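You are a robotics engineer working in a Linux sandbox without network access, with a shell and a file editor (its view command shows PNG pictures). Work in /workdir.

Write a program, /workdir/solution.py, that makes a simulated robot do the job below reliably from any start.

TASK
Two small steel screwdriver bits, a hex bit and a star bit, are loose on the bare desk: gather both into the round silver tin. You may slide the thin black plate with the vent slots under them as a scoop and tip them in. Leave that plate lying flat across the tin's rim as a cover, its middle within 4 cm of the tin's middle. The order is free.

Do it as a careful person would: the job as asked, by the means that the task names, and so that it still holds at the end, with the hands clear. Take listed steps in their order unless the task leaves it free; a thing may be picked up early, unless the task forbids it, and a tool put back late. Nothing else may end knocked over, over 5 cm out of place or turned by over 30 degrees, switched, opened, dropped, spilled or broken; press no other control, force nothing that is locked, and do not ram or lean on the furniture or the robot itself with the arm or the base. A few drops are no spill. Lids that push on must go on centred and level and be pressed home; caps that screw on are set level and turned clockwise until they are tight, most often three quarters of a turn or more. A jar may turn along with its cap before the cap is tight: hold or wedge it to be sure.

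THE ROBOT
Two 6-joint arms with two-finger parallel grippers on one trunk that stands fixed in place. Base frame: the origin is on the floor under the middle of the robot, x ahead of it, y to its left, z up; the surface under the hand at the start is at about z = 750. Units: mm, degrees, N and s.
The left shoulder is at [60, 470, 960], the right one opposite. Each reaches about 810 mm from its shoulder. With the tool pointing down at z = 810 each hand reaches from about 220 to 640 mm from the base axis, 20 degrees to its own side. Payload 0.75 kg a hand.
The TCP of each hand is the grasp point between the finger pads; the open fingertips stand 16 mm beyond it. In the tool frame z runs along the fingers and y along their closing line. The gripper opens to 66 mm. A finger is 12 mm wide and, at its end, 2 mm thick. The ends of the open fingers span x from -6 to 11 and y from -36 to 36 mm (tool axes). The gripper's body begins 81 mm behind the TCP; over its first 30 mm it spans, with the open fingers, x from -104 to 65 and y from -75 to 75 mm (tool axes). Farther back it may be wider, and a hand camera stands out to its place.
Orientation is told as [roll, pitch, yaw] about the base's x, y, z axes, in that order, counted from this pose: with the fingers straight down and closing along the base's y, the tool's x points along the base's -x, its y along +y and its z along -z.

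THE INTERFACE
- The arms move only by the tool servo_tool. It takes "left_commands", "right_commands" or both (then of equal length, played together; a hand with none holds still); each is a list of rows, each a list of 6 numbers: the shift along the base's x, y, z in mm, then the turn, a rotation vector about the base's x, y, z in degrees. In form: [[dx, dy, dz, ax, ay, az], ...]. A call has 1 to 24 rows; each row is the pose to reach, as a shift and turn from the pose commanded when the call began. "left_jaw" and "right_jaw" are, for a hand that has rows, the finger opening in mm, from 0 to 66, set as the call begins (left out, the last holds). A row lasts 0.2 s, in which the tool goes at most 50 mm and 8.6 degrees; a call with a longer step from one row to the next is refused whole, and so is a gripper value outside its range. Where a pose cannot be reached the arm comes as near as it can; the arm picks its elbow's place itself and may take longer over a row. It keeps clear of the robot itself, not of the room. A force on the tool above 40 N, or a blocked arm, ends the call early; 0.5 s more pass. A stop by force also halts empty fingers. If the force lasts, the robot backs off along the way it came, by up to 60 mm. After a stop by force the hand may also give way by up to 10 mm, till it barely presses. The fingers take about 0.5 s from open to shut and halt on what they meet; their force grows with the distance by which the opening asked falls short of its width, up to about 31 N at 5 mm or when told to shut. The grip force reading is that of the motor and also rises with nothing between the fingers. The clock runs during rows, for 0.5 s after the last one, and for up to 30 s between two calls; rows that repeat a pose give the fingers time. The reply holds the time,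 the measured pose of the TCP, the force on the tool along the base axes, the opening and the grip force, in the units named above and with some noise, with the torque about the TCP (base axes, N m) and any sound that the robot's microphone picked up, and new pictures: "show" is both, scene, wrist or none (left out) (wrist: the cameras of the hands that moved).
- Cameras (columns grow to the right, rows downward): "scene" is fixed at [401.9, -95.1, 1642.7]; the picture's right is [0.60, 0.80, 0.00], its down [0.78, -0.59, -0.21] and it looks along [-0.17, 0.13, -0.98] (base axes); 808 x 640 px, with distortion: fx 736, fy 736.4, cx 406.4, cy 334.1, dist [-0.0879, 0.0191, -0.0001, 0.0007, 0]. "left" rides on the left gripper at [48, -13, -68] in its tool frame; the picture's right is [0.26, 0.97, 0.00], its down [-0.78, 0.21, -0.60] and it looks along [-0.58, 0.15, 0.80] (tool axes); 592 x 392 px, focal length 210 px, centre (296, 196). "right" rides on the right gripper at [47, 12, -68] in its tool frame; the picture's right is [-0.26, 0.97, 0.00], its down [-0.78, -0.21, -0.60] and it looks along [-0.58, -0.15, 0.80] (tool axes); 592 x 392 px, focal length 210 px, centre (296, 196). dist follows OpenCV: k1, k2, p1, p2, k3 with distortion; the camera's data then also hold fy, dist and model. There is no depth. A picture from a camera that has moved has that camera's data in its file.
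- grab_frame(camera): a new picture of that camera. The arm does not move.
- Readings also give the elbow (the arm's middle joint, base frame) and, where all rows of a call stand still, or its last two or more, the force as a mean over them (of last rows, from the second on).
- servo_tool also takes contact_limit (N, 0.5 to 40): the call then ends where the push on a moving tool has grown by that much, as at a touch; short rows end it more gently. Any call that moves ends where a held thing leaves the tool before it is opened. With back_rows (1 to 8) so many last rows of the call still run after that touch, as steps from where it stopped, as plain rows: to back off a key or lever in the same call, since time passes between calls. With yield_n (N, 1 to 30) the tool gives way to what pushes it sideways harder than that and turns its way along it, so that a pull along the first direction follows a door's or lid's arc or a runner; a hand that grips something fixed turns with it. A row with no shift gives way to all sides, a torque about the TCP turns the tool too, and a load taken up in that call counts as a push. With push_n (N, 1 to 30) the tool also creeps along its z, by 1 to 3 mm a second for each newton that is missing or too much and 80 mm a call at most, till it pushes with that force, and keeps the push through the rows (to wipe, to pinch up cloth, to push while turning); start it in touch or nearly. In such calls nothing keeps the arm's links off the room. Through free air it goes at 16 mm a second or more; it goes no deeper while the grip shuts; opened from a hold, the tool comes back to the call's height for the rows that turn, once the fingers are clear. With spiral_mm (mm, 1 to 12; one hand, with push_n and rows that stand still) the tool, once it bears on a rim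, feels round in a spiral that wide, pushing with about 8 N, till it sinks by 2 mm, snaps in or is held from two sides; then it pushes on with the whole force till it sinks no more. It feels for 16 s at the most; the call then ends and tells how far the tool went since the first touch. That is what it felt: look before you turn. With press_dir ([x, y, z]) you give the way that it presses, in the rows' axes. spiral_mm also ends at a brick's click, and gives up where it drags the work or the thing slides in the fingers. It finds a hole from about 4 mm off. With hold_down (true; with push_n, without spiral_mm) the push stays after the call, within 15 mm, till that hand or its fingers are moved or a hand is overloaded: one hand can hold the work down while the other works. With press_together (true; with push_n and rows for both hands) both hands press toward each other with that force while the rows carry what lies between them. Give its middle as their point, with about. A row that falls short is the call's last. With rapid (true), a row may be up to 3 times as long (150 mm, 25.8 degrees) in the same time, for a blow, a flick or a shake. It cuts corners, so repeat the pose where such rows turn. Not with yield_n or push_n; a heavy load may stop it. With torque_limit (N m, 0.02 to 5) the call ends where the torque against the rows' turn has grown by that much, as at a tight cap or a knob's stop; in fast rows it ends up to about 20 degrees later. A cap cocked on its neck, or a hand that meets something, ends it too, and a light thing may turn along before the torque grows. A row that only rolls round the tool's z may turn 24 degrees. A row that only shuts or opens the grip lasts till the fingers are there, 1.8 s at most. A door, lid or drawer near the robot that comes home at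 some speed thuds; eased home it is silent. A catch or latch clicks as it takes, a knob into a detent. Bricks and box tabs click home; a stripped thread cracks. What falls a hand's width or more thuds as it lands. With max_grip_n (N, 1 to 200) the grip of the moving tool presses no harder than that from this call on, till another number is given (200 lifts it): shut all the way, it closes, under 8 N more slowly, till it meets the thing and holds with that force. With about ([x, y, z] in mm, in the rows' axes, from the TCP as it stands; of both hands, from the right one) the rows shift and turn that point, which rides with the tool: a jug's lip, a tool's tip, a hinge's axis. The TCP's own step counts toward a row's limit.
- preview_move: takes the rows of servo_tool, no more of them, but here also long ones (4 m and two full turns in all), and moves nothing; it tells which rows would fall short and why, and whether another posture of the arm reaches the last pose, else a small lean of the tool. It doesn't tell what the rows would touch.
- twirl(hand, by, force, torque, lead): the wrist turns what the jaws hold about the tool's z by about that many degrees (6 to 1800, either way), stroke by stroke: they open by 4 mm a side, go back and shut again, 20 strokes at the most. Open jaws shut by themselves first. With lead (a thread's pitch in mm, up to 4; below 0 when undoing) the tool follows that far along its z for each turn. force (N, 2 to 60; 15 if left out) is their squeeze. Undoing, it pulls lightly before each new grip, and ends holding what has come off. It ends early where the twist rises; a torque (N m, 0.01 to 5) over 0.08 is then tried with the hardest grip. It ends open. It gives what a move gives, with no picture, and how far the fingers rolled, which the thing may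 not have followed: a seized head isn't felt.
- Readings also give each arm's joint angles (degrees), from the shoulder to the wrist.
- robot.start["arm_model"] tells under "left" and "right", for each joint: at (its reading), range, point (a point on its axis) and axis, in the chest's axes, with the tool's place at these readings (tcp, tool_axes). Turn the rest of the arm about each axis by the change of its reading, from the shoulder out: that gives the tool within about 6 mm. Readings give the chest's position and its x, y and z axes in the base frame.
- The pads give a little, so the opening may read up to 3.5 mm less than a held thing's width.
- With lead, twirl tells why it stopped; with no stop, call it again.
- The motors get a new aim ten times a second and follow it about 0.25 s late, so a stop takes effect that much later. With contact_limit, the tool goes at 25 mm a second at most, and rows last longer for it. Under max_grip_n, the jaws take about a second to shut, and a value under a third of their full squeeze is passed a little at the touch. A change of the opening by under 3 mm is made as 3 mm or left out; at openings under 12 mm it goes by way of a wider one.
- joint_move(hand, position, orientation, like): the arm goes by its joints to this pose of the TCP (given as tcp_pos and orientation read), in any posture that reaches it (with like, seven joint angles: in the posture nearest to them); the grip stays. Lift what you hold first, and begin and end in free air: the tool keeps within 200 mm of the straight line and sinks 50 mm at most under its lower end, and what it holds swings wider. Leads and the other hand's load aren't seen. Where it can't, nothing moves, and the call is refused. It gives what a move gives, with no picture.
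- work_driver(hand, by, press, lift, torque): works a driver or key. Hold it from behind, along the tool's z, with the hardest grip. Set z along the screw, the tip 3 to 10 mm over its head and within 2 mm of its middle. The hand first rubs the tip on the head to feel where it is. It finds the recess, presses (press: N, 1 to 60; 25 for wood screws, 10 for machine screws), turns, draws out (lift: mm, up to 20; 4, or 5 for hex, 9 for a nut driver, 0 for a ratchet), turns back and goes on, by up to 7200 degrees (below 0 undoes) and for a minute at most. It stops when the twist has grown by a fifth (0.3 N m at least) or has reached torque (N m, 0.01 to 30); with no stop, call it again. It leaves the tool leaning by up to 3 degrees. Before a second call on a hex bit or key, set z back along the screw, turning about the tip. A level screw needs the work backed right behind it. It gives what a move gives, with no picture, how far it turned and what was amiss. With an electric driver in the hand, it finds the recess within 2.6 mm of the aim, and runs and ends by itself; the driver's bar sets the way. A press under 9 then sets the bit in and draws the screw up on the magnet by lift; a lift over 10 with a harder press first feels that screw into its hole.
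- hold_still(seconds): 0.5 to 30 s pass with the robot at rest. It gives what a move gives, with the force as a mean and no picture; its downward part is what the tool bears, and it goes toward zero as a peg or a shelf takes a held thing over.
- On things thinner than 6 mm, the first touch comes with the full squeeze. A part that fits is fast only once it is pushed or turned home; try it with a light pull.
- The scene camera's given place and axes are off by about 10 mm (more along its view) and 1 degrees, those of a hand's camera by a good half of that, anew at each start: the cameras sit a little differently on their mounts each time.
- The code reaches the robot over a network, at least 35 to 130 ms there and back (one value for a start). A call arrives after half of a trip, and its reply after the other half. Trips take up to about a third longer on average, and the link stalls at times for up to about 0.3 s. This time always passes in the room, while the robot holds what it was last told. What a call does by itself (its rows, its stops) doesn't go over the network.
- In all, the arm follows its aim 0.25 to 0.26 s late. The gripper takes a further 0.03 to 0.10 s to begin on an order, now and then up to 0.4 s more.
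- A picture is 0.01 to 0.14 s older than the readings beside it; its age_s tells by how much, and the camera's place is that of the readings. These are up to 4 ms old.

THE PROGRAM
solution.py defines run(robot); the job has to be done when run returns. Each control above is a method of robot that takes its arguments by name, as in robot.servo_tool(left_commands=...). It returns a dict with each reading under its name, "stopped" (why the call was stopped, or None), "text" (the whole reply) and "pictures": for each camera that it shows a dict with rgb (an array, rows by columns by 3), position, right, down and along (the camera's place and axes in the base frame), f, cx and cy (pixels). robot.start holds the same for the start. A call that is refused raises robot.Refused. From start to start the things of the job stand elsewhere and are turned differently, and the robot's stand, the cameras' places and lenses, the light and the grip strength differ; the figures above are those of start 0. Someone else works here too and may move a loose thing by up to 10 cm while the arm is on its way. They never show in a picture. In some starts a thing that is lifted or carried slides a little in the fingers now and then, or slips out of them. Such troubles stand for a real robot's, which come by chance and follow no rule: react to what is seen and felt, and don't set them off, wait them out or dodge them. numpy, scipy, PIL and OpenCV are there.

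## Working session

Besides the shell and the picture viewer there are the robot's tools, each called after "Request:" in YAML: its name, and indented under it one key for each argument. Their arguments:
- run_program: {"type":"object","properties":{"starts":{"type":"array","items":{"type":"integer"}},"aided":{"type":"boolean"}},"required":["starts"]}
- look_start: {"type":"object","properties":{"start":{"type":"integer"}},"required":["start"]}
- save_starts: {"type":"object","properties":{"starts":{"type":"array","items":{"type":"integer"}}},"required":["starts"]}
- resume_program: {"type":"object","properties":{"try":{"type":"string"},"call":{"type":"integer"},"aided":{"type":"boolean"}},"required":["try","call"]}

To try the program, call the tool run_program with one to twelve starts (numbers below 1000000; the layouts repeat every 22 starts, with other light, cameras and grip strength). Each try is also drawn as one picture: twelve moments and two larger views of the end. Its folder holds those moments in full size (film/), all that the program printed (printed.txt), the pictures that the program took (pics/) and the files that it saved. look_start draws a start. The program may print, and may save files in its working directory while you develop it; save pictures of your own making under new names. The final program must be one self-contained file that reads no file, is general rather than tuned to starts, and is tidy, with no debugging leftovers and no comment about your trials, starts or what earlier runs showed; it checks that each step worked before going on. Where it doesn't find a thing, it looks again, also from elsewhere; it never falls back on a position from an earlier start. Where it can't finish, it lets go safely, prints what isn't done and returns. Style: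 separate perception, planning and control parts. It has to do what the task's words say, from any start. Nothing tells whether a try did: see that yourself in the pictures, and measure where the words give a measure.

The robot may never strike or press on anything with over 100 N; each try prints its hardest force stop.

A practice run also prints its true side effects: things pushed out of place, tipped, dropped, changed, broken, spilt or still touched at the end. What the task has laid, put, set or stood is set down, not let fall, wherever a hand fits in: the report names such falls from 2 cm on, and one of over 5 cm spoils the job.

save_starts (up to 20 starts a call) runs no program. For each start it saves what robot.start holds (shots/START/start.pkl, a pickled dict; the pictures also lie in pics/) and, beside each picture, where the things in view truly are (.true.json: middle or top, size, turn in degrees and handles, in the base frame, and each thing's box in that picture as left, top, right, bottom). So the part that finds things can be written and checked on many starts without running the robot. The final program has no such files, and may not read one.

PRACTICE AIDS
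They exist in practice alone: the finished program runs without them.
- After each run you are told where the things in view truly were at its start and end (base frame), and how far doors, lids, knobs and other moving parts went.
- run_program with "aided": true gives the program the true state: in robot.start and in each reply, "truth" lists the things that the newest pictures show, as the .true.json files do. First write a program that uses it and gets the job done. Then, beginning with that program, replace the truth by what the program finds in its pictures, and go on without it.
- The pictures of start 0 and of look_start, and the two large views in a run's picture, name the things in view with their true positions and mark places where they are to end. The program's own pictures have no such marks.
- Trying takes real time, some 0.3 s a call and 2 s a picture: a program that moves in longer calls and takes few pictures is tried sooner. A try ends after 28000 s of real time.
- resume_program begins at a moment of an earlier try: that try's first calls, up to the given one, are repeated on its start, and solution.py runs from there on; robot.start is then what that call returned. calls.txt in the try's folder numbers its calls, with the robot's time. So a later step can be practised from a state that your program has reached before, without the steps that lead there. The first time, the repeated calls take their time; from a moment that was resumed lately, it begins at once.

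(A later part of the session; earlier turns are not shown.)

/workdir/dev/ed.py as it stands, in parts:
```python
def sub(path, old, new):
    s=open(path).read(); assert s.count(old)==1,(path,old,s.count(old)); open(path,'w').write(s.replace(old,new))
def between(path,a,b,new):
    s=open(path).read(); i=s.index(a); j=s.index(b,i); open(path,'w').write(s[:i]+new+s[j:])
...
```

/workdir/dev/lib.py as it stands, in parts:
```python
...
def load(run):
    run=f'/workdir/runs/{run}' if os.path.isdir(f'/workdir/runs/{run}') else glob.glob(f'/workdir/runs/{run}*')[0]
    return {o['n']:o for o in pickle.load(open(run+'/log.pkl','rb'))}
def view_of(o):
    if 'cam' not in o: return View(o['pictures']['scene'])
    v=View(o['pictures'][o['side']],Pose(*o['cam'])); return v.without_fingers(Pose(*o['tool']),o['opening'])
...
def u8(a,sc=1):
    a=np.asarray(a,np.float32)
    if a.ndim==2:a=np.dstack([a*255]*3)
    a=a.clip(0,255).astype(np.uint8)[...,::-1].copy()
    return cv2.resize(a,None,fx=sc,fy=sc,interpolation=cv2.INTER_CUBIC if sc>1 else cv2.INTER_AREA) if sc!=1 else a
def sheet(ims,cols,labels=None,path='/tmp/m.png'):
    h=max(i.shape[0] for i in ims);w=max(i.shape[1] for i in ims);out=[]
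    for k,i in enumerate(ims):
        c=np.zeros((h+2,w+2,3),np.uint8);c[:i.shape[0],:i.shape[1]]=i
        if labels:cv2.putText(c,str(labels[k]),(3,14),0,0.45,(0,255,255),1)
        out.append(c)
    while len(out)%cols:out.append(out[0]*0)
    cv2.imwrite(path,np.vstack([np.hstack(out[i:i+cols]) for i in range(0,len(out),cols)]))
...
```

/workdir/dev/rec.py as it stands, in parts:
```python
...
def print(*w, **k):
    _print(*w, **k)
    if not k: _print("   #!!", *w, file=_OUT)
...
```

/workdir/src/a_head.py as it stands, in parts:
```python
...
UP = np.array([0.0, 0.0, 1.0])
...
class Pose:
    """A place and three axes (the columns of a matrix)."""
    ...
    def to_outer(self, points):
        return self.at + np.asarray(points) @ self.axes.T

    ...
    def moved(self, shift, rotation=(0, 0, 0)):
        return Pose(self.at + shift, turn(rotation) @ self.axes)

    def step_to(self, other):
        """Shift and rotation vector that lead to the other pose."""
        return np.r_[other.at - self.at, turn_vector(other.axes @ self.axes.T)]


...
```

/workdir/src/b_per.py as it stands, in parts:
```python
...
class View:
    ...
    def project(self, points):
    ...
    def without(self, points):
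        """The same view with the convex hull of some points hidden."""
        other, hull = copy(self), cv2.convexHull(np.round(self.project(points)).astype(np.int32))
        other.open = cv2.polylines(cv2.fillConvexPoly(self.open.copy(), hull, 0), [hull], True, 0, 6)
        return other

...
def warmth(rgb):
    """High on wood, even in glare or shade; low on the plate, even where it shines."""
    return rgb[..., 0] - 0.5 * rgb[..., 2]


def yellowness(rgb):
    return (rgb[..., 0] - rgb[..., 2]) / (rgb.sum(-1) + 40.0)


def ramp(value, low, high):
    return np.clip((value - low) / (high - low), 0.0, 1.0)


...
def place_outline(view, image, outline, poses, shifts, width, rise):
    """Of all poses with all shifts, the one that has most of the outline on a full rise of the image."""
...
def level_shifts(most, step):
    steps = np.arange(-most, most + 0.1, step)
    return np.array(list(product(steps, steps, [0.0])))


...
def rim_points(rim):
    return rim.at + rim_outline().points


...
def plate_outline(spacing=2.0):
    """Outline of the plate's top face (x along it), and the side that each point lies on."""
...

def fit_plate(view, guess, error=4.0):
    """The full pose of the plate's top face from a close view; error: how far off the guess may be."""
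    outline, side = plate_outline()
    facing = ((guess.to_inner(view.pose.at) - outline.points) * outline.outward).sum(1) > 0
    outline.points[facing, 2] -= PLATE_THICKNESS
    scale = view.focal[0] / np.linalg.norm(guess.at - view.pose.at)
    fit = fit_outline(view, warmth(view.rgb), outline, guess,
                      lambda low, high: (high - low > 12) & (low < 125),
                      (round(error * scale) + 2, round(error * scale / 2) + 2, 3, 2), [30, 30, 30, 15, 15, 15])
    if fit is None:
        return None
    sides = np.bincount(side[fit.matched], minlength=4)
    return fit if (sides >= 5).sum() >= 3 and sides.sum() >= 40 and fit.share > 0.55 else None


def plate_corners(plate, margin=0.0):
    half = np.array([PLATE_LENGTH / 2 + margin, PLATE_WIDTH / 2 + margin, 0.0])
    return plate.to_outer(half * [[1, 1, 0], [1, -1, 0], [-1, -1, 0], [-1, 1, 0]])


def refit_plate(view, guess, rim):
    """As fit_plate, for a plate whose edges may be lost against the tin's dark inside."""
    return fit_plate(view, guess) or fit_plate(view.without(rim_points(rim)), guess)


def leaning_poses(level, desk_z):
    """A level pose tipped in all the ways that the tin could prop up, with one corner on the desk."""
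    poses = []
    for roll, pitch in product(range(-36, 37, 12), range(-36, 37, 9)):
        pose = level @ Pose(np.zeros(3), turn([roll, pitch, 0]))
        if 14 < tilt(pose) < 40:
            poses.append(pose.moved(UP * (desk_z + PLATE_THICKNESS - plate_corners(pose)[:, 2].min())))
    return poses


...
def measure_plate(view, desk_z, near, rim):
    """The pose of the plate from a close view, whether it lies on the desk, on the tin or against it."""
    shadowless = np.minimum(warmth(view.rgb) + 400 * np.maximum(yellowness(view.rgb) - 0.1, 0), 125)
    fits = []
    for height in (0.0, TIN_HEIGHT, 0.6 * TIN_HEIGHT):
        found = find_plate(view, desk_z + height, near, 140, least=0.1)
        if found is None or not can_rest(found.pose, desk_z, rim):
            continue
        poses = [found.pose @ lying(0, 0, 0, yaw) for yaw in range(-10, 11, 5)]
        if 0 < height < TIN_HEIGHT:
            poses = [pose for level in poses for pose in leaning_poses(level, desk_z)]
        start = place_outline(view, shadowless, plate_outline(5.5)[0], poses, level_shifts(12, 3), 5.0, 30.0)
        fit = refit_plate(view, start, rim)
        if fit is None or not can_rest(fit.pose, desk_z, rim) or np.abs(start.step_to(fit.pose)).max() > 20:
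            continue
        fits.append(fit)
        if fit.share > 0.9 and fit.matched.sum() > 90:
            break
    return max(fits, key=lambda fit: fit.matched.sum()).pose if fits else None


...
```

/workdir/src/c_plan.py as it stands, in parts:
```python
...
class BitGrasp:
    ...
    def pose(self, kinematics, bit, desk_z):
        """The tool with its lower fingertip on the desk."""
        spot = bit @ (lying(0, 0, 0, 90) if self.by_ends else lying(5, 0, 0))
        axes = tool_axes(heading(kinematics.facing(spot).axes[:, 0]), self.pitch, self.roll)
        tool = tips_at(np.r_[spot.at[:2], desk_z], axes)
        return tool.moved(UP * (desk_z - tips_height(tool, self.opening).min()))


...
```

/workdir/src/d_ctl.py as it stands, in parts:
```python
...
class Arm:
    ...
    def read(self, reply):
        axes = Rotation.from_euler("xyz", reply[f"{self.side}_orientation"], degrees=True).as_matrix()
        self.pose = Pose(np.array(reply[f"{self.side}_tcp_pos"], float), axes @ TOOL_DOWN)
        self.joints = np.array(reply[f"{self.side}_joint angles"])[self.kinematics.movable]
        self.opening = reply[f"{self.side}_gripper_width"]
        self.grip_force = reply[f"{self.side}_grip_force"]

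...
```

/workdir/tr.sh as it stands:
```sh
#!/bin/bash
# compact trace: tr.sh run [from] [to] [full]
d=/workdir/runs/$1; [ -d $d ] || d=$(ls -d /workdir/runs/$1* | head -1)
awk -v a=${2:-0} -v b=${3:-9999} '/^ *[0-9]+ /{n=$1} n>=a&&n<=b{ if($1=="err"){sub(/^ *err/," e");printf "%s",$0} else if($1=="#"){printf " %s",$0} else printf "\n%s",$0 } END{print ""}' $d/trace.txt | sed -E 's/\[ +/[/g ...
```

```bash
cd /workdir && cat > /tmp/a.py <<'EOF'
exec(open('dev/lib.py').read())
L=load('015_start10')
ims=[];lab=[]
for n in (36,38,75,77):
    o=L[n];v=view_of(o);im=u8(v.rgb)
    for name,r,a in o.get('spy',[]):
        if name=='refit_plate':
            g=Pose(*a[0]);print(n,g.at,g.axes[:,2])
            cv2.polylines(im,[np.round(v.project(plate_corners(g))).astype(np.int32)],True,(0,255,0),1)
    ims.append(im);lab.append(n)
for n in (31,41):
    v=view_of(L[n]);c=np.round(v.project(np.array([370,40,750.]))).astype(int)
    ims.append(u8(v.rgb[c[1]-98:c[1]+98,c[0]-148:c[0]+148],2));lab.append(n)
sheet(ims,2,lab)
EOF
python3 /tmp/a.py; ./tr.sh 015_start10 34 42 full
```

```text
36 [354.   50.8 751.5] [0. 0. 1.]
36 [349.   45.8 778.5] [0. 0. 1.]
38 [348.6  53.5 774. ] [-0.1  0.3  0.9]
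75 [359.9  47.9 751.5] [0. 0. 1.]
75 [360.9  42.9 778.5] [0. 0. 1.]
75 [357.9  53.9 774.2] [-0.1  0.4  0.9]
77 [357.6  50.6 773.1] [-0.1  0.3  0.9]

 34 picture left # find_plate [348 50 751.5]] y92 n[-6.3 17.8] 120/122 # find_plate [350 48 778.5]] y92 n[-6.3 17.8] 120/122 # measure_plate [349 52.8 773.8]]
 35 l p[349.4 67.8 855.9] o[0.3 -5.1 -87.5] Fz-2.6 w65.4 e [1.1 0.2 0.4]
 36 picture left # find_plate [351 50.8 751.5]] y93 n[-6.4 17.5] 134/138 # find_plate [349 48.8 778.5]] y93 n[-6.3 17.5] 135/138 # measure_plate [348.6 53.5 774]] # fit_rim [381.6 -22.4 789.2] y-0 n[0.3 3.6] 101/101 # covers False # plan_plate_grasp P(p-15 a0 
 37 l p[346.1 55.1 810.1] o[6.3 -33 -89.1] Fz5.2 w65.4 e [-0.8 -1.2 0.1]
 38 picture left # refit_plate None
 #!! Trying again: the plate is no longer where it was.
 39 l p[347.5 55.1 841.7] o[6.4 -33 -88.9] Fz-9.0 w65.4 e [1.4 0 0.8]
 40 l p[228.4 389.3 1015.6] o[-0.2 0.4 -0.1] Fz-8.0 w65.4 e [-1.7 -0.9 -4.4]
 41 picture scene # find_plate [352 114 751.5]] y0 s0.96 # plan_plate_grasp P(p-15 a0 c1.0) # plan_plate_grasp P(p-30 a0 c6.0)
 42 l p[399.9 -17 870] o[-0.2 -10.2 -55.3] Fz-1.6 w65.4 e [1 3.3 2.7]
```

View /tmp/m.png

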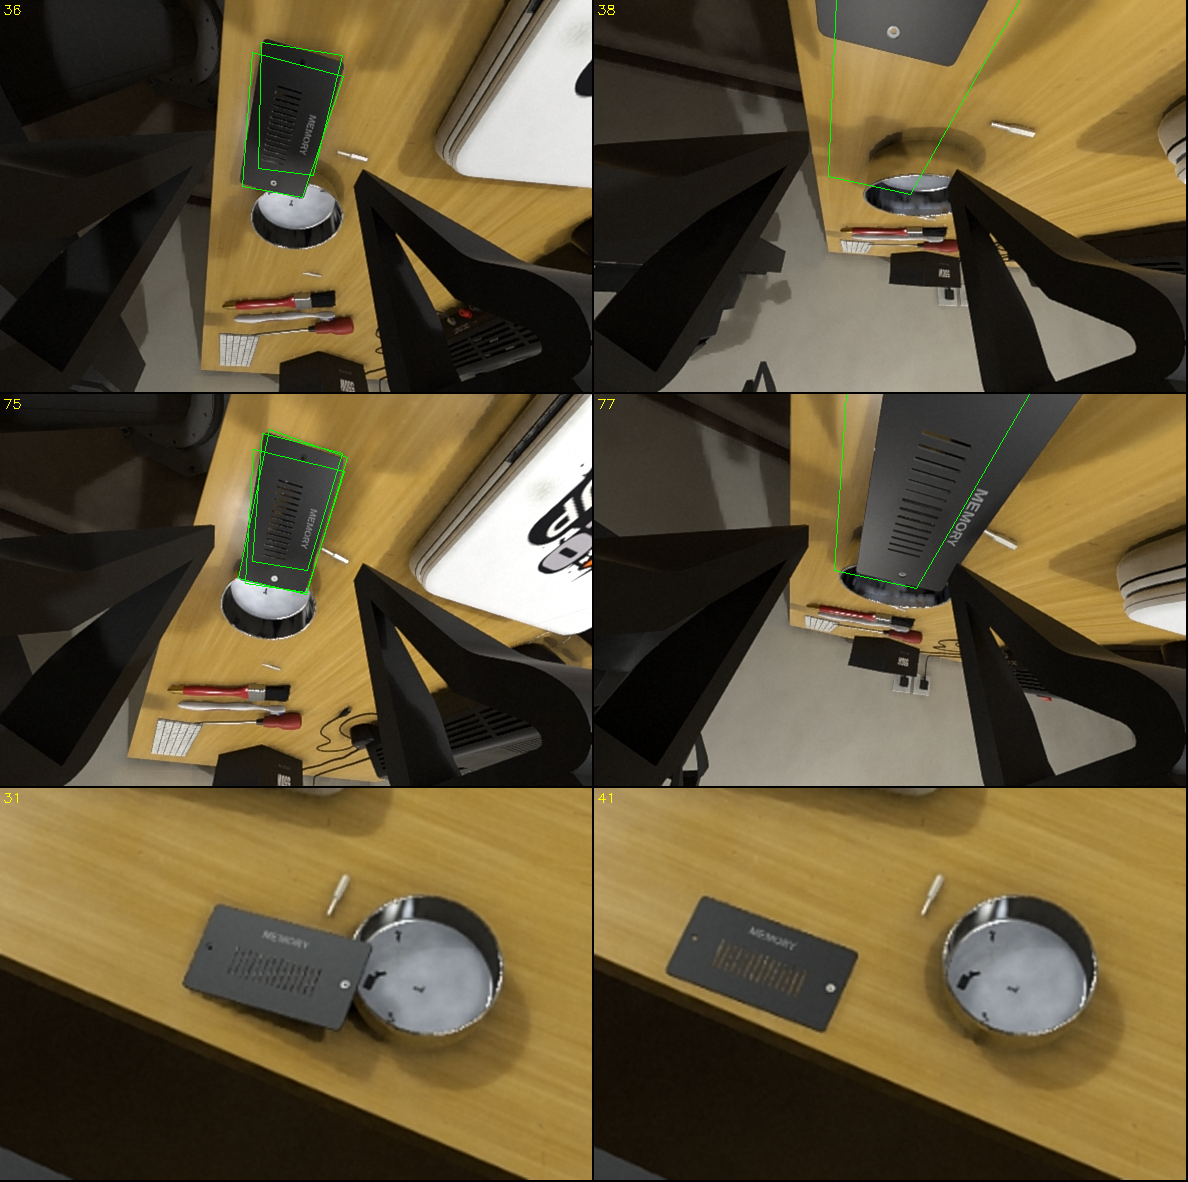

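```bash
cd /workdir && cat dev/ed.py; ./tr.sh 015_start12 | cut -c1-230 | head -70
```

```text
def sub(path, old, new):
    s=open(path).read(); assert s.count(old)==1,(path,old,s.count(old)); open(path,'w').write(s.replace(old,new))
def between(path,a,b,new):
    s=open(path).read(); i=s.index(a); j=s.index(b,i); open(path,'w').write(s[:i]+new+s[j:])
A,B,C,D,E=('/workdir/src/'+n for n in ('a_head.py','b_per.py','c_plan.py','d_ctl.py','e_job.py'))
 3 picture scene # find_tin [384 -14 777] y0 s0.95
 4 picture scene # find_plate [336 138 751.5]] y0 s0.95 # plan_plate_grasp P(p-10 a0 c0.0) # plan_plate_grasp P(p-30 a-10 c10.0)
 7 picture left # find_tin [396 -20 777] y0 s0.89 # fit_rim [397.9 -20 779.7] y-0 n[2.7 0.4] 109/120 # count_bits_in_tin 0
 10 picture left # find_plate [350 132 751.5]] y92 n[1.5 0.5] 138/138 # measure_plate [349.9 132.6 753.2]] # covers False # plan_plate_grasp P(p-15 a0 c1.0) # plan_plate_shift [5 -20 0]
 22 picture left # find_plate [354.9 110.6 751.5]] y92 n[1.4 0.5] 138/138 # measure_plate [355.4 111.7 753.3]] # plan_plate_grasp P(p-15 a0 c1.0) # plan_plate_shift None # plan_plate_grasp P(p-15 a0 c1.0)
 25 picture left # refit_plate [356.5 112.6 754.4]] 109/109
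 27 picture left # refit_plate [356.8 111.9 753.9]] 114/114
 33 picture left # refit_plate [357.2 112.1 753.9]] 118/118 # grip error [0.1 -0.3 -0.1]
 38 l p[376.6 50.3 812.1] o[-0.1 -15.1 -73.9] Fz0.3 w47.0 stopped in row 5 (left hand): the held thing left the tool; the commanded pose is now the measured one 
 #!! Trying again: the left arm was stopped: stopped in row 5 (left hand): the held thing left the tool; the commanded pose is now the measured one.
 43 picture scene # find_plate [356 84 751.5]] y0 s0.78 # plan_plate_grasp P(p-10 a0 c0.0) # plan_plate_grasp P(p-30 a0 c4.0)
 46 picture left # find_tin [396 -22 777] y0 s0.82 # fit_rim [397.7 -19.9 779.6] y-0 n[2.6 0.8] 111/120 # count_bits_in_tin 0
 49 picture left # find_plate [370 76 751.5]] y102 n[1.1 0.4] 137/138 # measure_plate [370.4 76.8 753.2]]
 51 picture left # find_plate [370.4 74.8 751.5]] y102 n[0.7 0.4] 137/138 # measure_plate [369.5 75.9 753.6]] # fit_rim [400.2 -18.7 779.7] y-0 n[0.7 0.7] 116/120 # covers False # plan_plate_grasp P(p-15 a0 c1.0) # plan_plate_shif
 53 picture left # refit_plate [371.1 76.7 754.4]] 96/109
 56 picture left # refit_plate [371.1 71.2 754]] 93/120
 63 picture left # refit_plate [371.5 71.5 753.8]] 95/122 # grip error [4.5 -0.5 -8.1]
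 65 picture left # refit_plate [371 71.7 753.8]] 94/119
 70 picture left # refit_plate [371.3 78 753.4]] 97/108
 74 picture left # refit_plate [371.8 77.7 753]] 96/107 # grip error [-5 5.1 9.5]
 76 picture left # refit_plate [371.5 78 753.3]] 94/105
 79 picture left # refit_plate [371.9 76.3 754]] 102/117
 86 picture left # refit_plate None
 #!! Trying again: the plate is no longer where it was.
 90 picture scene # find_plate [356 84 751.5]] y0 s0.78 # plan_plate_grasp P(p-10 a0 c0.0) # plan_plate_grasp P(p-30 a0 c4.0)
 93 picture left # find_tin [398 -22 777] y0 s0.81 # fit_rim [397.8 -19.7 779.7] y-0 n[2.6 0.8] 108/120 # count_bits_in_tin 0
 96 picture left # find_plate [370 76 751.5]] y102 n[1.3 0.4] 137/138 # measure_plate [370.7 76.9 753.2]]
 98 picture left # find_plate [370.7 74.9 751.5]] y102 n[0.7 0.4] 137/138 # measure_plate [369.6 75.9 753.7]] # fit_rim [400.4 -18.6 780.1] y-0 n[0.7 0.8] 116/120 # covers False # plan_plate_grasp P(p-15 a0 c1.0) # plan_plate_shif
100 picture left # refit_plate [371 76.7 754.2]] 96/109
102 picture left # refit_plate [371.3 70.7 753.5]] 95/122
108 picture left # refit_plate [371.4 71.1 753.5]] 94/124 # grip error [2.5 0.2 -7.7]
110 picture left # refit_plate [372.5 67.7 750.7]] 99/132 # grip error [2.6 3.4 -6.9]
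112 picture left # refit_plate [372.8 67.8 750.6]] 98/131 # grip error [2.7 4 -6.3]
114 picture left # refit_plate [372.6 68.2 750.9]] 94/128 # grip error [2.6 4.8 -5.2]
116 picture left # refit_plate [371.2 68.4 752.6]] 91/127 # grip error [4.8 3.4 -8.8]
117 l p[371.2 75.4 772.8] o[5.3 -15 -79.3] Fz-5.7 w65.0 e [1 2.2 -11.9]
118 picture left # refit_plate [371.4 68.9 752.5]] 92/129
123 picture left # refit_plate [374.2 63.8 747.6]] 88/120
124 l p[368.9 66.2 777.2] o[15.2 -14.7 -82.1] Fz4.3 w64.8 stopped in row 2 (left hand): the force on the tool passed its limit at 44 N (the readings are from after the stop); the commanded pose is now the measured one 
 #!! Trying again: the left arm was stopped: stopped in row 2 (left hand): the force on the tool passed its limit at 44 N (the readings are from after the stop); the commanded pose is now the measured one.
127 picture scene # find_plate [356 84 751.5]] y0 s0.78 # plan_plate_grasp P(p-10 a0 c0.0) # plan_plate_grasp P(p-30 a0 c4.0)
130 picture left # find_tin [398 -22 777] y0 s0.82 # fit_rim [397.9 -19.7 779.7] y-0 n[2.4 0.8] 109/120 # count_bits_in_tin 0
133 picture left # find_plate [370 76 751.5]] y102 n[1.1 0.3] 137/138 # measure_plate [370.7 76.9 752.9]]
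135 picture left # find_plate [370.7 74.9 751.5]] y102 n[0.5 0.3] 137/138 # measure_plate [369.5 76.1 754]] # fit_rim [400.3 -18.7 779.8] y-0 n[0.7 0.9] 115/120 # covers False # plan_plate_grasp P(p-15 a0 c1.0) # plan_plate_shift 
137 picture left # refit_plate [371.3 76.6 754.2]] 97/110
141 picture left # refit_plate [371.2 71.5 753.8]] 94/120
147 picture left # refit_plate [371.7 71.3 753.4]] 97/128 # grip error [3 -0.1 -8.3]
149 picture left # refit_plate [372.8 67.6 750.3]] 98/135 # grip error [3 3.2 -7.5]
151 picture left # refit_plate [372.8 67.8 750.6]] 97/134 # grip error [2.8 3.8 -6.3]
153 picture left # refit_plate [372.5 68 751]] 95/133 # grip error [2.7 4.3 -5.3]
155 picture left # refit_plate [372.6 68.1 750.9]] 96/133 # grip error [2.4 5.4 -4.1]
157 l p[370.3 74.6 773.8] o[6.5 -14.8 -79.3] Fz-5.1 w65.0 e [0.5 0.1 -11.5]
158 picture left # refit_plate [371.7 68.7 751.8]] 91/129
163 picture left # refit_plate [372.9 65.4 748.9]] 85/114
164 l p[369.1 64.3 777.8] o[17 -13.6 -83.3] Fz4.5 w64.6 stopped in row 3 (left hand): the force on the tool passed its limit at 54 N (the readings are from after the stop); the commanded pose is now the measured one 
 #!! Trying again: the left arm was stopped: stopped in row 3 (left hand): the force on the tool passed its limit at 54 N (the readings are from after the stop); the commanded pose is now the measured one.
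168 picture scene # find_plate [356 84 751.5]] y0 s0.78 # plan_plate_grasp P(p-10 a0 c0.0) # plan_plate_grasp P(p-30 a0 c4.0)
171 picture left # find_tin [396 -22 777] y0 s0.82 # fit_rim [397.7 -19.7 779.5] y-0 n[2.4 0.8] 110/120 # count_bits_in_tin 0
174 picture left # find_plate [370 76 751.5]] y102 n[1 0.4] 137/138 # measure_plate [370.6 76.5 753.1]]
176 picture left # find_plate [370.6 74.5 751.5]] y102 n[1 0.4] 137/138 # measure_plate [369.5 76 753.6]] # fit_rim [400.2 -18.6 779.9] y-0 n[0.8 0.5] 118/120 # covers False # plan_plate_grasp P(p-15 a0 c1.0) # plan_plate_shift No
180 picture left # refit_plate [371.2 77 754.2]] 96/110
182 picture left # refit_plate [371.2 71.2 753.8]] 95/127
187 picture left # refit_plate [372.1 66.4 750.2]] 88/119 # grip error [6 7.4 -7.2]
189 picture left # refit_plate [371.5 78.2 753.4]] 97/108
192 picture left # refit_plate [371.6 76.6 754.1]] 98/115
198 picture left # refit_plate None
 #!! Trying again: the plate is no longer where it was.
201 picture scene # find_plate [356 84 751.5]] y0 s0.78 # plan_plate_grasp P(p-10 a0 c0.0) # plan_plate_grasp P(p-30 a0 c4.0)
204 picture left # find_tin [398 -22 777] y0 s0.82 # fit_rim [397.6 -19.7 779.8] y-0 n[2.8 0.7] 109/120 # count_bits_in_tin 0
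207 picture left # find_plate [370 76 751.5]] y102 n[1 0.3] 137/138 # measure_plate [370.5 76.9 753.3]]
```

```bash
cd /workdir && cat > /tmp/a.py <<'EOF'
exec(open('dev/lib.py').read())
L=load('015_start12')
ims=[];lab=[]
for n in (51,53,56,63,70,74):
    o=L[n];v=view_of(o);im=u8(v.rgb)
    for name,r,a in o.get('spy',[]):
        if name=='refit_plate':
            g=Pose(*a[0]);rim=Pose(*a[1]);print(n,g.at,g.axes[:,2],r)
            cv2.polylines(im,[np.round(v.project(plate_corners(g))).astype(np.int32)],True,(0,255,0),1)
            f=refit_plate(v,g,rim)
            if f:
                out,_=plate_outline();px=v.project(f.pose.to_outer(out.points))
                for p,m,s in zip(px,f.matched,f.seen):
                    if s: cv2.circle(im,tuple(np.round(p).astype(int)),1,(255,255,0) if m else (0,0,255),-1)
    ims.append(im);lab.append(n)
sheet(ims,2,lab)
EOF
python3 /tmp/a.py
```

```text
51 [370.4  74.8 751.5] [0. 0. 1.] [369.5  75.9 753.6] y102 n[0.7 0.4] 137/138
53 [369.5  75.9 753.6] [0. 0. 1.] [371.1  76.7 754.4] y-78 n[1.3 0.3] 96/109
56 [371.1  76.7 754.4] [0. 0. 1.] [371.1  71.2 754. ] y-78 n[-8.  -1.5] 93/120
63 [371.1  71.2 754. ] [-0.1 -0.   1. ] [371.5  71.5 753.8] y-78 n[-6.8 -1.4] 95/122
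70 [371.   71.7 753.8] [-0.1 -0.   1. ] [371.3  78.  753.4] y-78 n[1.2 0.4] 97/108
74 [371.3  78.  753.4] [0. 0. 1.] [371.8  77.7 753. ] y-78 n[1.1 0.3] 96/107
```

View /tmp/m.png

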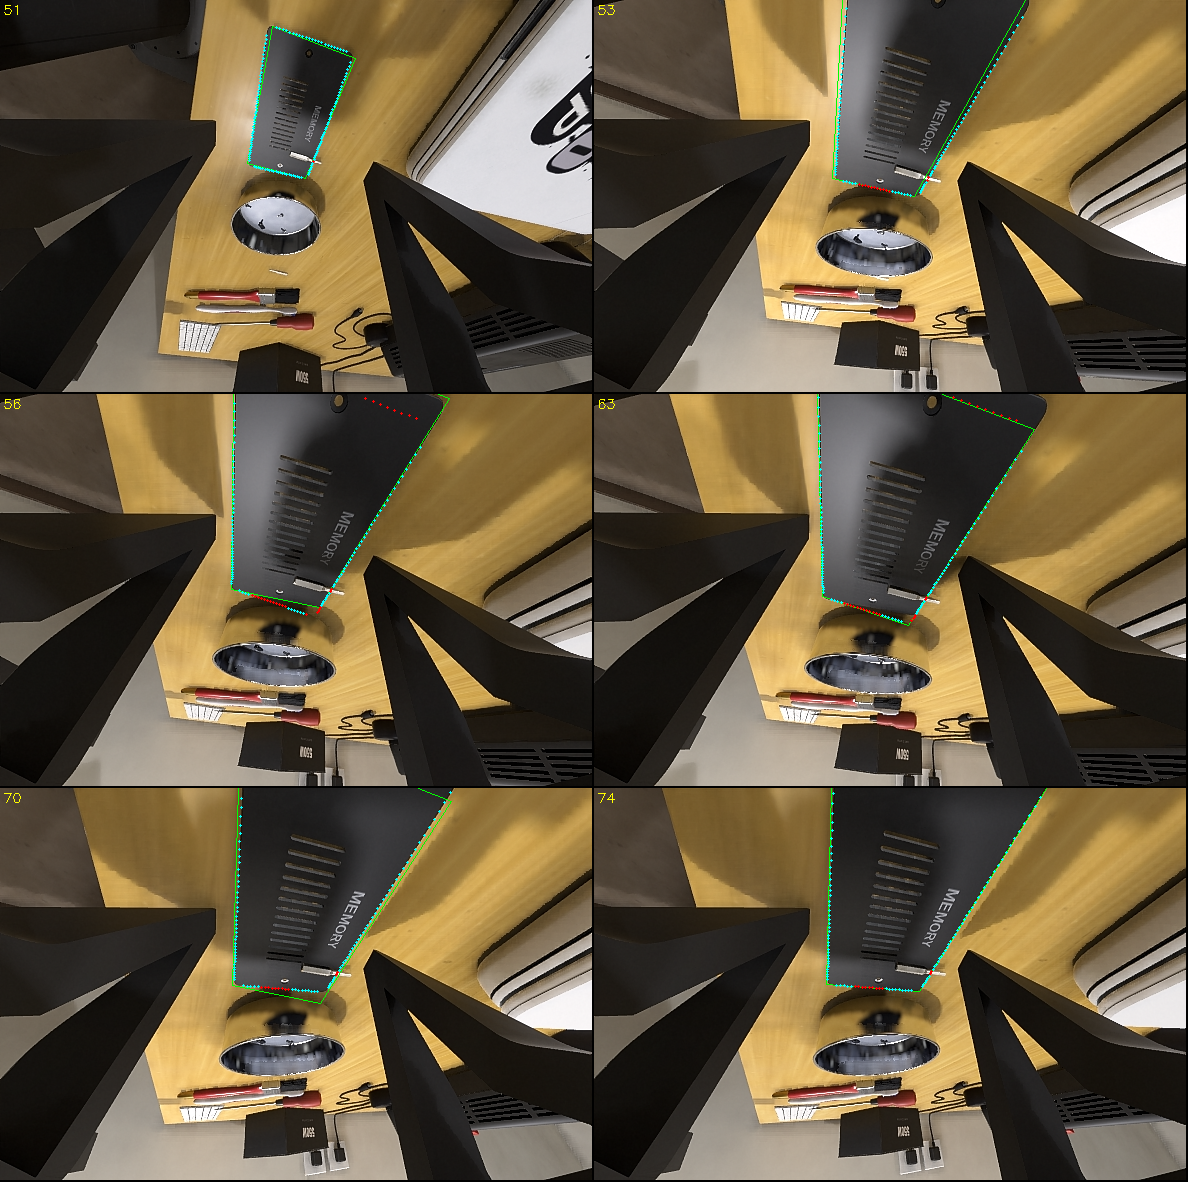

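```bash
cd /workdir && cp -r src src_ctx4 && cat > /tmp/e.py <<'EOF'
exec(open('dev/ed.py').read())
sub(B,'''def ramp(value, low, high):''','''def woodiness(rgb):
    """As warmth, but as high in deep shade as in full light."""
    return np.minimum(warmth(rgb) + 400 * np.maximum(yellowness(rgb) - 0.1, 0), 125)


def ramp(value, low, high):''')
between(B,'def refit_plate','def leaning_poses','''def refit_plate(view, guess, rim):
    """As fit_plate, from a guess that may be a centimetre off, and with edges lost against the tin's inside."""
    poses = [guess.moved(up * UP, yaw * UP) for up in (-4, -2, 0, 2, 4) for yaw in (-1.5, 0, 1.5)]
    placed = place_outline(view, woodiness(view.rgb), plate_outline(5.5)[0], poses, level_shifts(12, 1.5), 2.0, 60.0)
    for part in (view, view.without(rim_points(rim))):
        fits = [fit for fit in (fit_plate(part, placed, 1.0), fit_plate(part, guess, 4.0)) if fit is not None]
        if fits:
            return max(fits, key=lambda fit: 2 * fit.matched.sum() - fit.seen.sum())
    return None


''')
sub(B,'def fit_plate(view, guess, error=4.0):','def fit_plate(view, guess, error):')
sub(B,'''    shadowless = np.minimum(warmth(view.rgb) + 400 * np.maximum(yellowness(view.rgb) - 0.1, 0), 125)
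''','')
sub(B,'place_outline(view, shadowless, plate_outline(5.5)[0], poses, level_shifts(12, 3), 5.0, 30.0)','place_outline(view, woodiness(view.rgb), plate_outline(5.5)[0], poses, level_shifts(12, 3), 5.0, 30.0)')
EOF
python3 /tmp/e.py
cat > dev/followtest.py <<'EOF'
exec(open('/workdir/dev/lib.py').read())
from multiprocessing import Pool
def fmt(f): return 'None' if f is None else f"{f.pose.at} n{np.degrees(f.pose.axes[:2,2])} {f.matched.sum()}/{f.seen.sum()}"
def one(run):
    out=[]
    try: L=load(run)
    except Exception as e: return []
    for n,o in L.items():
        sp=o.get('spy',[])
        if any(s[0]=='measure_plate' for s in sp): continue
        for name,r,a in sp:
            if name=='refit_plate' and len(a)==2:
                v=view_of(o);g=Pose(*a[0]);rim=Pose(*a[1])
                t=time.time();f=refit_plate(v,g,rim);t=time.time()-t
                old=fit_plate(v,g,4.0) or fit_plate(v.without(rim_points(rim)),g,4.0)
                d=None if f is None or old is None else np.abs(old.pose.step_to(f.pose))
                flag=d is None or d[:3].max()>0.7 or d[3:].max()>0.4 or f.share<0.8
                out.append((flag,f"{run} {n} guess {g.at} n{np.degrees(g.axes[:2,2])} | old {fmt(old)} | new {fmt(f)} {t:.1f}s"))
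    return out
if __name__=='__main__':
    runs=sorted(os.path.basename(r) for p in sys.argv[1:] for r in glob.glob(f'/workdir/runs/{p}*'))
    with Pool(4) as p: R=sum(p.map(one,runs),[])
    for f,s in R:
        if f: print(s)
    print(len(R),sum(f for f,s in R))
EOF
nproc; OMP_NUM_THREADS=1 python3 dev/followtest.py 012 013 014 015
```

```text
2
012_start4 86 guess [398.9 235.6 750.1] n[ 1.3 -2.4] | old None | new None 0.3s
012_start8 197 guess [358.  130.1 754.3] n[-0.4  0.5] | old [357.9 130.2 753.7] n[-0.4  0.4] 119/119 | new [358.  129.4 753.1] n[-0.4  0.1] 121/121 0.2s
012_start8 231 guess [400.7   7.4 771.5] n[-7.  18.3] | old [399.1  15.3 781.4] n[ 0.  24.1] 56/63 | new [403.1   8.8 771. ] n[-7.9 18.2] 61/66 0.2s
012_start8 245 guess [400.6   7.2 771.2] n[-6.8 18.2] | old [403.1   9.  771.7] n[-6.4 18.9] 54/54 | new [403.4   8.3 770.7] n[-7.5 18.2] 62/66 0.2s
012_start8 263 guess [400.6   7.4 770.9] n[-7.2 17.7] | old [402.8   8.9 771.2] n[-6.6 18.7] 53/53 | new [403.2   8.3 770.2] n[-7.6 17.8] 62/66 0.2s
012_start8 319 guess [400.6   5.7 769.6] n[-6.4 16.9] | old [401.8   9.1 772.5] n[-6.  18.6] 57/65 | new [402.9   7.4 769.7] n[-7.  17.1] 59/66 0.2s
012_start8 342 guess [403.    7.  769.4] n[-6.9 16.4] | old [403.3   7.4 769.5] n[-6.9 16.3] 93/103 | new [403.1   7.6 769.8] n[-7.  16.5] 104/138 0.2s
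012_start8 366 guess [404.9   8.  769. ] n[-7.4 15.8] | old [402.3  12.6 774.2] n[-4.1 20.4] 110/138 | new [405.    8.3 768.6] n[-6.5 16.2] 111/138 0.3s
012_start8 369 guess [402.3  12.6 774.2] n[-4.1 20.4] | old [403.4  10.4 771.6] n[-6.4 17.7] 97/138 | new [403.2  10.6 771.8] n[-6.5 17.7] 98/138 0.2s
012_start8 371 guess [403.4  10.4 771.6] n[-6.4 17.7] | old [403.1   9.3 771.3] n[-6.7 17.8] 101/119 | new [402.5  10.3 771.6] n[-6.4 18.2] 101/118 0.2s
013_start8 44 guess [357.2 116.2 753.6] n[-0.3 -0. ] | old [356.9 117.4 754. ] n[-0.3  0.3] 118/118 | new [357.1 116.4 753.5] n[-0.3 -0. ] 119/120 0.2s
013_start8 205 guess [384.1  -1.6 768.8] n[-8.3 14.9] | old [382.2   1.  772.2] n[-9.1 17. ] 75/113 | new [382.2   1.  772.2] n[-9.1 17. ] 75/113 0.3s
013_start8 234 guess [425.5 -61.6 800.8] n[0.  0.4] | old [427.2 -62.6 798.7] n[1.9 0.3] 92/118 | new [427.2 -62.6 798.7] n[1.9 0.3] 92/118 0.2s
013_start8 254 guess [379.8  -4.6 768.6] n[-9.7 13.9] | old [379.8  -4.6 767.8] n[-9.6 13.6] 100/106 | new [379.4  -4.1 768.5] n[-9.5 14.1] 116/138 0.3s
013_start8 284 guess [385.   -2.8 769. ] n[-8.1 15.4] | old [384.6  -2.8 768.1] n[-9.3 14.6] 101/103 | new [380.5   3.  776.2] n[-8.8 20.6] 82/136 0.3s
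013_start8 286 guess [385.   -2.8 769. ] n[-8.1 15.4] | old [383.8  -0.2 773.2] n[-8.9 18.2] 75/113 | new [385.1  -2.3 770.4] n[-10.2  15.7] 84/114 0.3s
014_start5 43 guess [374.  -20.8 771.6] n[  5.1 -21. ] | old [374.5 -21.3 771.2] n[  5.7 -20.6] 94/138 | new [374.5 -21.3 771.2] n[  5.7 -20.6] 94/138 0.2s
014_start5 46 guess [374.5 -21.3 771.2] n[  5.7 -20.6] | old [374.  -20.9 771. ] n[  6.3 -21. ] 87/138 | new [374.  -20.9 771. ] n[  6.3 -21.1] 87/138 0.2s
014_start5 58 guess [375.7 -34.4 795.4] n[0.3 0.4] | old [373.4 -31.8 800.9] n[0.3 0.1] 63/107 | new [375.5 -34.5 797.9] n[ 1.2 -0.2] 78/111 0.2s
014_start7 40 guess [345.1   7.9 778.5] n[-0.8  0.9] | old [344.8   8.1 778.6] n[-0.7  0.7] 67/72 | new [344.8   8.1 778.4] n[-1.2  0.5] 80/138 0.3s
015_start10 38 guess [348.6  53.5 774. ] n[-6.3 17.5] | old None | new None 0.7s
015_start10 77 guess [357.6  50.6 773.1] n[-4.3 19.9] | old None | new [366.2  65.6 784.3] n[11.1 23.4] 65/97 0.3s
015_start10 88 guess [357.8  50.6 773.1] n[-4.3 19.9] | old None | new [369.1  56.  778.2] n[-3.7 19.9] 72/106 0.3s
015_start10 98 guess [357.4  50.5 773.1] n[-4.5 19.8] | old None | new None 0.5s
015_start10 108 guess [357.6  50.7 773.1] n[-4.1 19.7] | old None | new None 0.5s
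015_start10 118 guess [357.8  50.5 773. ] n[-4.4 19.9] | old None | new [369.1  54.9 778.6] n[-4.1 19.8] 71/106 0.3s
015_start10 129 guess [357.8  50.5 772.9] n[-4.4 19.9] | old None | new None 0.5s
015_start10 140 guess [357.6  50.3 772.8] n[-4.3 20. ] | old None | new [368.8  57.8 778.3] n[-1.9 20.3] 70/102 0.2s
015_start10 150 guess [357.4  50.4 772.8] n[-4.4 19.9] | old None | new None 0.5s
015_start10 161 guess [357.5  50.4 772.9] n[-4.  19.7] | old None | new None 0.5s
015_start12 56 guess [371.1  76.7 754.4] n[1.3 0.3] | old [371.1  71.2 754. ] n[-8.  -1.5] 93/120 | new [371.6  76.6 754.4] n[1.2 0.4] 94/110 0.2s
015_start12 63 guess [371.1  71.2 754. ] n[-8.  -1.5] | old [371.5  71.5 753.8] n[-6.8 -1.4] 95/122 | new [371.5  71.5 753.8] n[-6.9 -1.4] 95/122 0.2s
015_start12 65 guess [371.1  71.2 754. ] n[-8.  -1.5] | old [371.   71.7 753.8] n[-8.  -1.6] 94/119 | new [370.8  72.1 753.9] n[-8.7 -1.7] 94/119 0.2s
015_start12 86 guess [371.9  76.3 754. ] n[1.  0.3] | old None | new [372.   76.3 753.9] n[0.9 0.2] 94/113 0.2s
015_start12 102 guess [371.   76.7 754.2] n[0.9 0.4] | old [371.3  70.7 753.5] n[-8.1 -1.7] 95/122 | new [371.6  76.7 754.2] n[1.2 0.4] 95/110 0.2s
015_start12 108 guess [371.3  70.7 753.5] n[-8.1 -1.7] | old [371.4  71.1 753.5] n[-6.5 -1.3] 94/124 | new [371.4  71.1 753.5] n[-6.5 -1.3] 94/124 0.2s
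015_start12 110 guess [371.4  71.1 753.5] n[-6.5 -1.3] | old [372.5  67.7 750.7] n[-6.6 -2.7] 99/132 | new [372.5  67.7 750.7] n[-6.6 -2.7] 99/132 0.3s
015_start12 112 guess [372.5  67.7 750.7] n[-6.6 -2.7] | old [372.8  67.8 750.6] n[-7.3 -2.6] 98/131 | new [372.8  67.8 750.6] n[-7.3 -2.6] 98/131 0.3s
015_start12 114 guess [372.8  67.8 750.6] n[-7.3 -2.6] | old [372.6  68.2 750.9] n[-8.2 -2.4] 94/128 | new [372.6  68.2 750.9] n[-8.2 -2.4] 94/128 0.3s
015_start12 116 guess [372.6  68.2 750.9] n[-8.2 -2.4] | old [371.2  68.4 752.6] n[-13.4  -2.2] 91/127 | new [372.6  68.1 750.5] n[-8.4 -2.2] 95/128 0.3s
015_start12 118 guess [371.3  70.7 753.5] n[-8.1 -1.7] | old [371.4  68.9 752.5] n[-13.6  -2.4] 92/129 | new [371.4  68.9 752.5] n[-13.6  -2.4] 92/129 0.4s
015_start12 123 guess [371.4  68.9 752.5] n[-13.6  -2.4] | old [374.2  63.8 747.6] n[-15.7  -3.3] 88/120 | new [374.2  63.8 747.6] n[-15.7  -3.3] 88/120 0.3s
015_start12 141 guess [371.3  76.6 754.2] n[1.2 0.3] | old [371.2  71.5 753.8] n[-7.7 -1.5] 94/120 | new [371.6  76.7 754.2] n[1.2 0.4] 93/110 0.2s
015_start12 147 guess [371.2  71.5 753.8] n[-7.7 -1.5] | old [371.7  71.3 753.4] n[-6.9 -1.4] 97/128 | new [371.7  71.3 753.4] n[-6.9 -1.4] 97/128 0.3s
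015_start12 149 guess [371.7  71.3 753.4] n[-6.9 -1.4] | old [372.8  67.6 750.3] n[-6.7 -2.7] 98/135 | new [372.1  69.7 752.2] n[-7.3 -1.9] 97/132 0.2s
015_start12 151 guess [372.8  67.6 750.3] n[-6.7 -2.7] | old [372.8  67.8 750.6] n[-7.1 -2.5] 97/134 | new [372.8  67.7 750.5] n[-7.1 -2.5] 97/134 0.3s
015_start12 153 guess [372.8  67.8 750.6] n[-7.1 -2.5] | old [372.5  68.  751. ] n[-7.7 -2.3] 95/133 | new [372.5  68.1 751.1] n[-8.1 -2.3] 96/133 0.1s
015_start12 155 guess [372.5  68.  751. ] n[-7.7 -2.3] | old [372.6  68.1 750.9] n[-8.2 -2.2] 96/133 | new [372.6  68.1 750.9] n[-8.2 -2.2] 96/133 0.2s
015_start12 158 guess [371.2  71.5 753.8] n[-7.7 -1.5] | old [371.7  68.7 751.8] n[-11.5  -2.1] 91/129 | new [370.8  69.  753.1] n[-14.3  -2. ] 91/128 0.3s
015_start12 163 guess [371.7  68.7 751.8] n[-11.5  -2.1] | old [372.9  65.4 748.9] n[-15.8  -3.4] 85/114 | new [372.9  65.4 748.9] n[-15.8  -3.4] 85/114 0.1s
015_start12 182 guess [371.2  77.  754.2] n[1.4 0.4] | old [371.2  71.2 753.8] n[-8.  -1.7] 95/127 | new [371.7  76.3 754. ] n[1.2 0.2] 96/112 0.2s
015_start12 187 guess [371.2  71.2 753.8] n[-8.  -1.7] | old [372.1  66.4 750.2] n[-15.2  -3.2] 88/119 | new [372.2  66.4 750.2] n[-15.   -3.2] 88/119 0.2s
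015_start12 198 guess [371.6  76.6 754.1] n[1.  0.3] | old None | new [371.8  76.2 754. ] n[0.8 0.3] 97/114 0.2s
015_start12 215 guess [371.3  76.9 754.4] n[1.3 0.4] | old [371.3  71.3 754.2] n[-7.9 -1.6] 96/123 | new [371.8  76.3 754.2] n[1.3 0.2] 95/112 0.1s
015_start12 222 guess [371.3  71.3 754.2] n[-7.9 -1.6] | old [371.3  71.4 753.6] n[-6.6 -1.3] 94/127 | new [371.3  71.4 753.6] n[-6.7 -1.3] 94/127 0.1s
015_start12 224 guess [371.3  71.4 753.6] n[-6.6 -1.3] | old [372.5  67.5 750.5] n[-7.  -2.8] 99/134 | new [372.5  67.5 750.5] n[-7.  -2.8] 99/134 0.1s
015_start12 226 guess [372.5  67.5 750.5] n[-7.  -2.8] | old [372.9  67.7 750.6] n[-6.9 -2.6] 96/133 | new [372.9  67.7 750.6] n[-7.  -2.7] 97/133 0.1s
015_start12 228 guess [372.9  67.7 750.6] n[-6.9 -2.6] | old [372.3  67.8 751.4] n[-9.4 -2.4] 92/132 | new [372.3  67.8 751.4] n[-9.4 -2.4] 92/132 0.2s
015_start12 230 guess [372.3  67.8 751.4] n[-9.4 -2.4] | old [371.7  68.1 752. ] n[-11.7  -2.4] 92/131 | new [371.7  68.1 752. ] n[-11.7  -2.4] 92/131 0.1s
015_start12 233 guess [371.3  71.3 754.2] n[-7.9 -1.6] | old [370.9  69.  753.2] n[-14.   -2.2] 90/125 | new [370.9  69.  753.1] n[-13.9  -2.2] 90/125 0.1s
015_start12 238 guess [370.9  69.  753.2] n[-14.   -2.2] | old [374.2  64.1 747.4] n[-14.9  -3.1] 88/117 | new [374.2  64.1 747.4] n[-14.9  -3.1] 88/117 0.1s
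015_start16 35 guess [416.    5.2 779.8] n[-0.2 -0.6] | old [415.6   4.4 778.5] n[-2.4 -1.4] 80/81 | new [415.    5.3 780.6] n[-2.3 -0.7] 108/138 0.1s
015_start16 40 guess [415.6   4.4 778.5] n[-2.4 -1.4] | old [416.9   1.4 778.5] n[-7.3  4.1] 88/138 | new [414.8   4.8 779.8] n[-1.7 -0.8] 104/138 0.1s
015_start16 46 guess [416.9   1.4 778.5] n[-7.3  4.1] | old [416.    0.8 777.1] n[-10.9   1.6] 77/130 | new [416.6   0.1 776.7] n[-10.1   1.7] 79/130 0.1s
015_start16 51 guess [442.  -19.6 798.3] n[-0.1  0.1] | old [437.8  -9.6 806.8] n[ 5.2 -3.1] 80/109 | new [437.9  -9.8 806.4] n[ 5.2 -3. ] 83/110 0.1s
015_start17 68 guess [421.2  17.2 794.2] n[0.  0.1] | old [420.4  17.4 794.4] n[-0.2  0.2] 77/98 | new [420.4  17.4 794.4] n[-0.2  0.2] 77/98 0.2s
015_start20 72 guess [387.5 -79.8 795.1] n[-0.5  0.1] | old [387.5 -79.8 794.9] n[-1.  -0.1] 83/106 | new [387.5 -79.8 794.9] n[-1.  -0.1] 83/106 0.2s
015_start3 70 guess [343.1  48.5 771.5] n[-0.3 19.3] | old [335.4  51.5 782.1] n[-7.6 26.3] 72/121 | new [335.4  51.5 782.1] n[-7.6 26.3] 72/121 0.4s
015_start3 73 guess [335.4  51.5 782.1] n[-7.6 26.3] | old [334.1  49.5 784.2] n[13.  24.6] 68/115 | new [334.1  49.5 784.2] n[13.  24.6] 68/115 0.5s
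015_start3 77 guess [334.1  49.5 784.2] n[13.  24.6] | old [336.7  44.7 777.8] n[10.2 23.6] 99/138 | new [336.7  44.7 777.8] n[10.2 23.6] 99/138 0.2s
015_start3 79 guess [334.1  49.5 784.2] n[13.  24.6] | old [335.4  50.4 785.5] n[17.4 23.3] 89/138 | new [335.5  50.1 785.2] n[17.3 23.4] 89/138 0.1s
015_start3 84 guess [335.4  50.4 785.5] n[17.4 23.3] | old None | new [340.1  49.3 777.8] n[-2.2 25.1] 78/129 0.2s
015_start3 98 guess [340.2  45.1 772.9] n[ 8.8 20.3] | old [340.   44.5 771.1] n[ 1.4 21.5] 80/92 | new [339.5  46.4 774.2] n[ 2.3 25.8] 80/138 0.2s
015_start3 103 guess [340.   44.5 771.1] n[ 1.4 21.5] | old [339.1  42.8 771.1] n[ 2.7 21.3] 105/138 | new [339.1  42.9 771.2] n[ 2.7 21.3] 105/138 0.1s
015_start3 117 guess [340.6  53.3 768.8] n[-2. 17.] | old [334.2  49.3 770.6] n[-4.2 24.1] 75/122 | new [337.6  54.5 778.2] n[ 9.6 20.6] 87/135 0.2s
015_start3 119 guess [334.2  49.3 770.6] n[-4.2 24.1] | old [335.7  50.4 775.3] n[ 7.1 21.5] 101/138 | new [335.7  50.4 775.3] n[ 7.1 21.5] 101/138 0.1s
015_start3 122 guess [335.7  50.4 775.3] n[ 7.1 21.5] | old [336.1  48.6 773.1] n[ 4.8 20.7] 104/138 | new [336.   48.7 773.1] n[ 4.9 20.8] 105/138 0.1s
015_start3 124 guess [336.1  48.6 773.1] n[ 4.8 20.7] | old [335.9  48.6 772.8] n[ 4.6 20.6] 104/138 | new [335.9  48.6 772.8] n[ 4.6 20.6] 104/138 0.1s
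015_start3 126 guess [335.7  50.4 775.3] n[ 7.1 21.5] | old [335.8  53.2 778.4] n[12.8 21.4] 91/138 | new [335.7  53.7 778.8] n[12.4 21.5] 92/138 0.1s
015_start3 129 guess [335.8  53.2 778.4] n[12.8 21.4] | old [337.3  49.7 770.5] n[ 0.8 19.5] 82/95 | new [338.3  50.5 772.9] n[13.9 22.8] 80/138 0.2s
015_start3 135 guess [337.3  49.7 770.5] n[ 0.8 19.5] | old [336.7  53.2 776.2] n[ 5.5 21.5] 100/138 | new [336.7  53.2 776.2] n[ 5.5 21.5] 100/138 0.1s
286 81
```

```bash
cd /workdir && cat > dev/showfit.py <<'EOF'
exec(open('/workdir/dev/lib.py').read())
ims=[];lab=[]
for spec in sys.argv[1:]:
    run,ns=spec.split(':');L=load(run)
    for n in map(int,ns.split(',')):
        o=L[n];v=view_of(o);im=u8(v.rgb)
        a=[a for name,r,a in o['spy'] if name=='refit_plate'][-1]
        g=Pose(*a[0]);rim=Pose(*a[1])
        cv2.polylines(im,[np.round(v.project(plate_corners(g))).astype(np.int32)],True,(0,255,0),1)
        f=refit_plate(v,g,rim)
        if f:
            print(run,n,f.pose.at,np.degrees(f.pose.axes[:2,2]),f.matched.sum(),f.seen.sum())
            out,_=plate_outline();px=v.project(f.pose.to_outer(out.points))
            for p,m,s in zip(px,f.matched,f.seen):
                if s: cv2.circle(im,tuple(np.round(p).astype(int)),1,(255,255,0) if m else (0,0,255),-1)
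        ims.append(im);lab.append(f'{run} {n}')
sheet(ims,2,lab)
EOF
python3 dev/showfit.py 015_start10:88,98 015_start3:70,119 015_start16:35,40
```

```text
015_start10 88 [369.1  56.  778.2] [-3.7 19.9] 72 106
015_start3 70 [335.4  51.5 782.1] [-7.6 26.3] 72 121
015_start3 119 [335.7  50.4 775.3] [ 7.1 21.5] 101 138
015_start16 35 [415.    5.3 780.6] [-2.3 -0.7] 108 138
015_start16 40 [414.8   4.8 779.8] [-1.7 -0.8] 104 138
```

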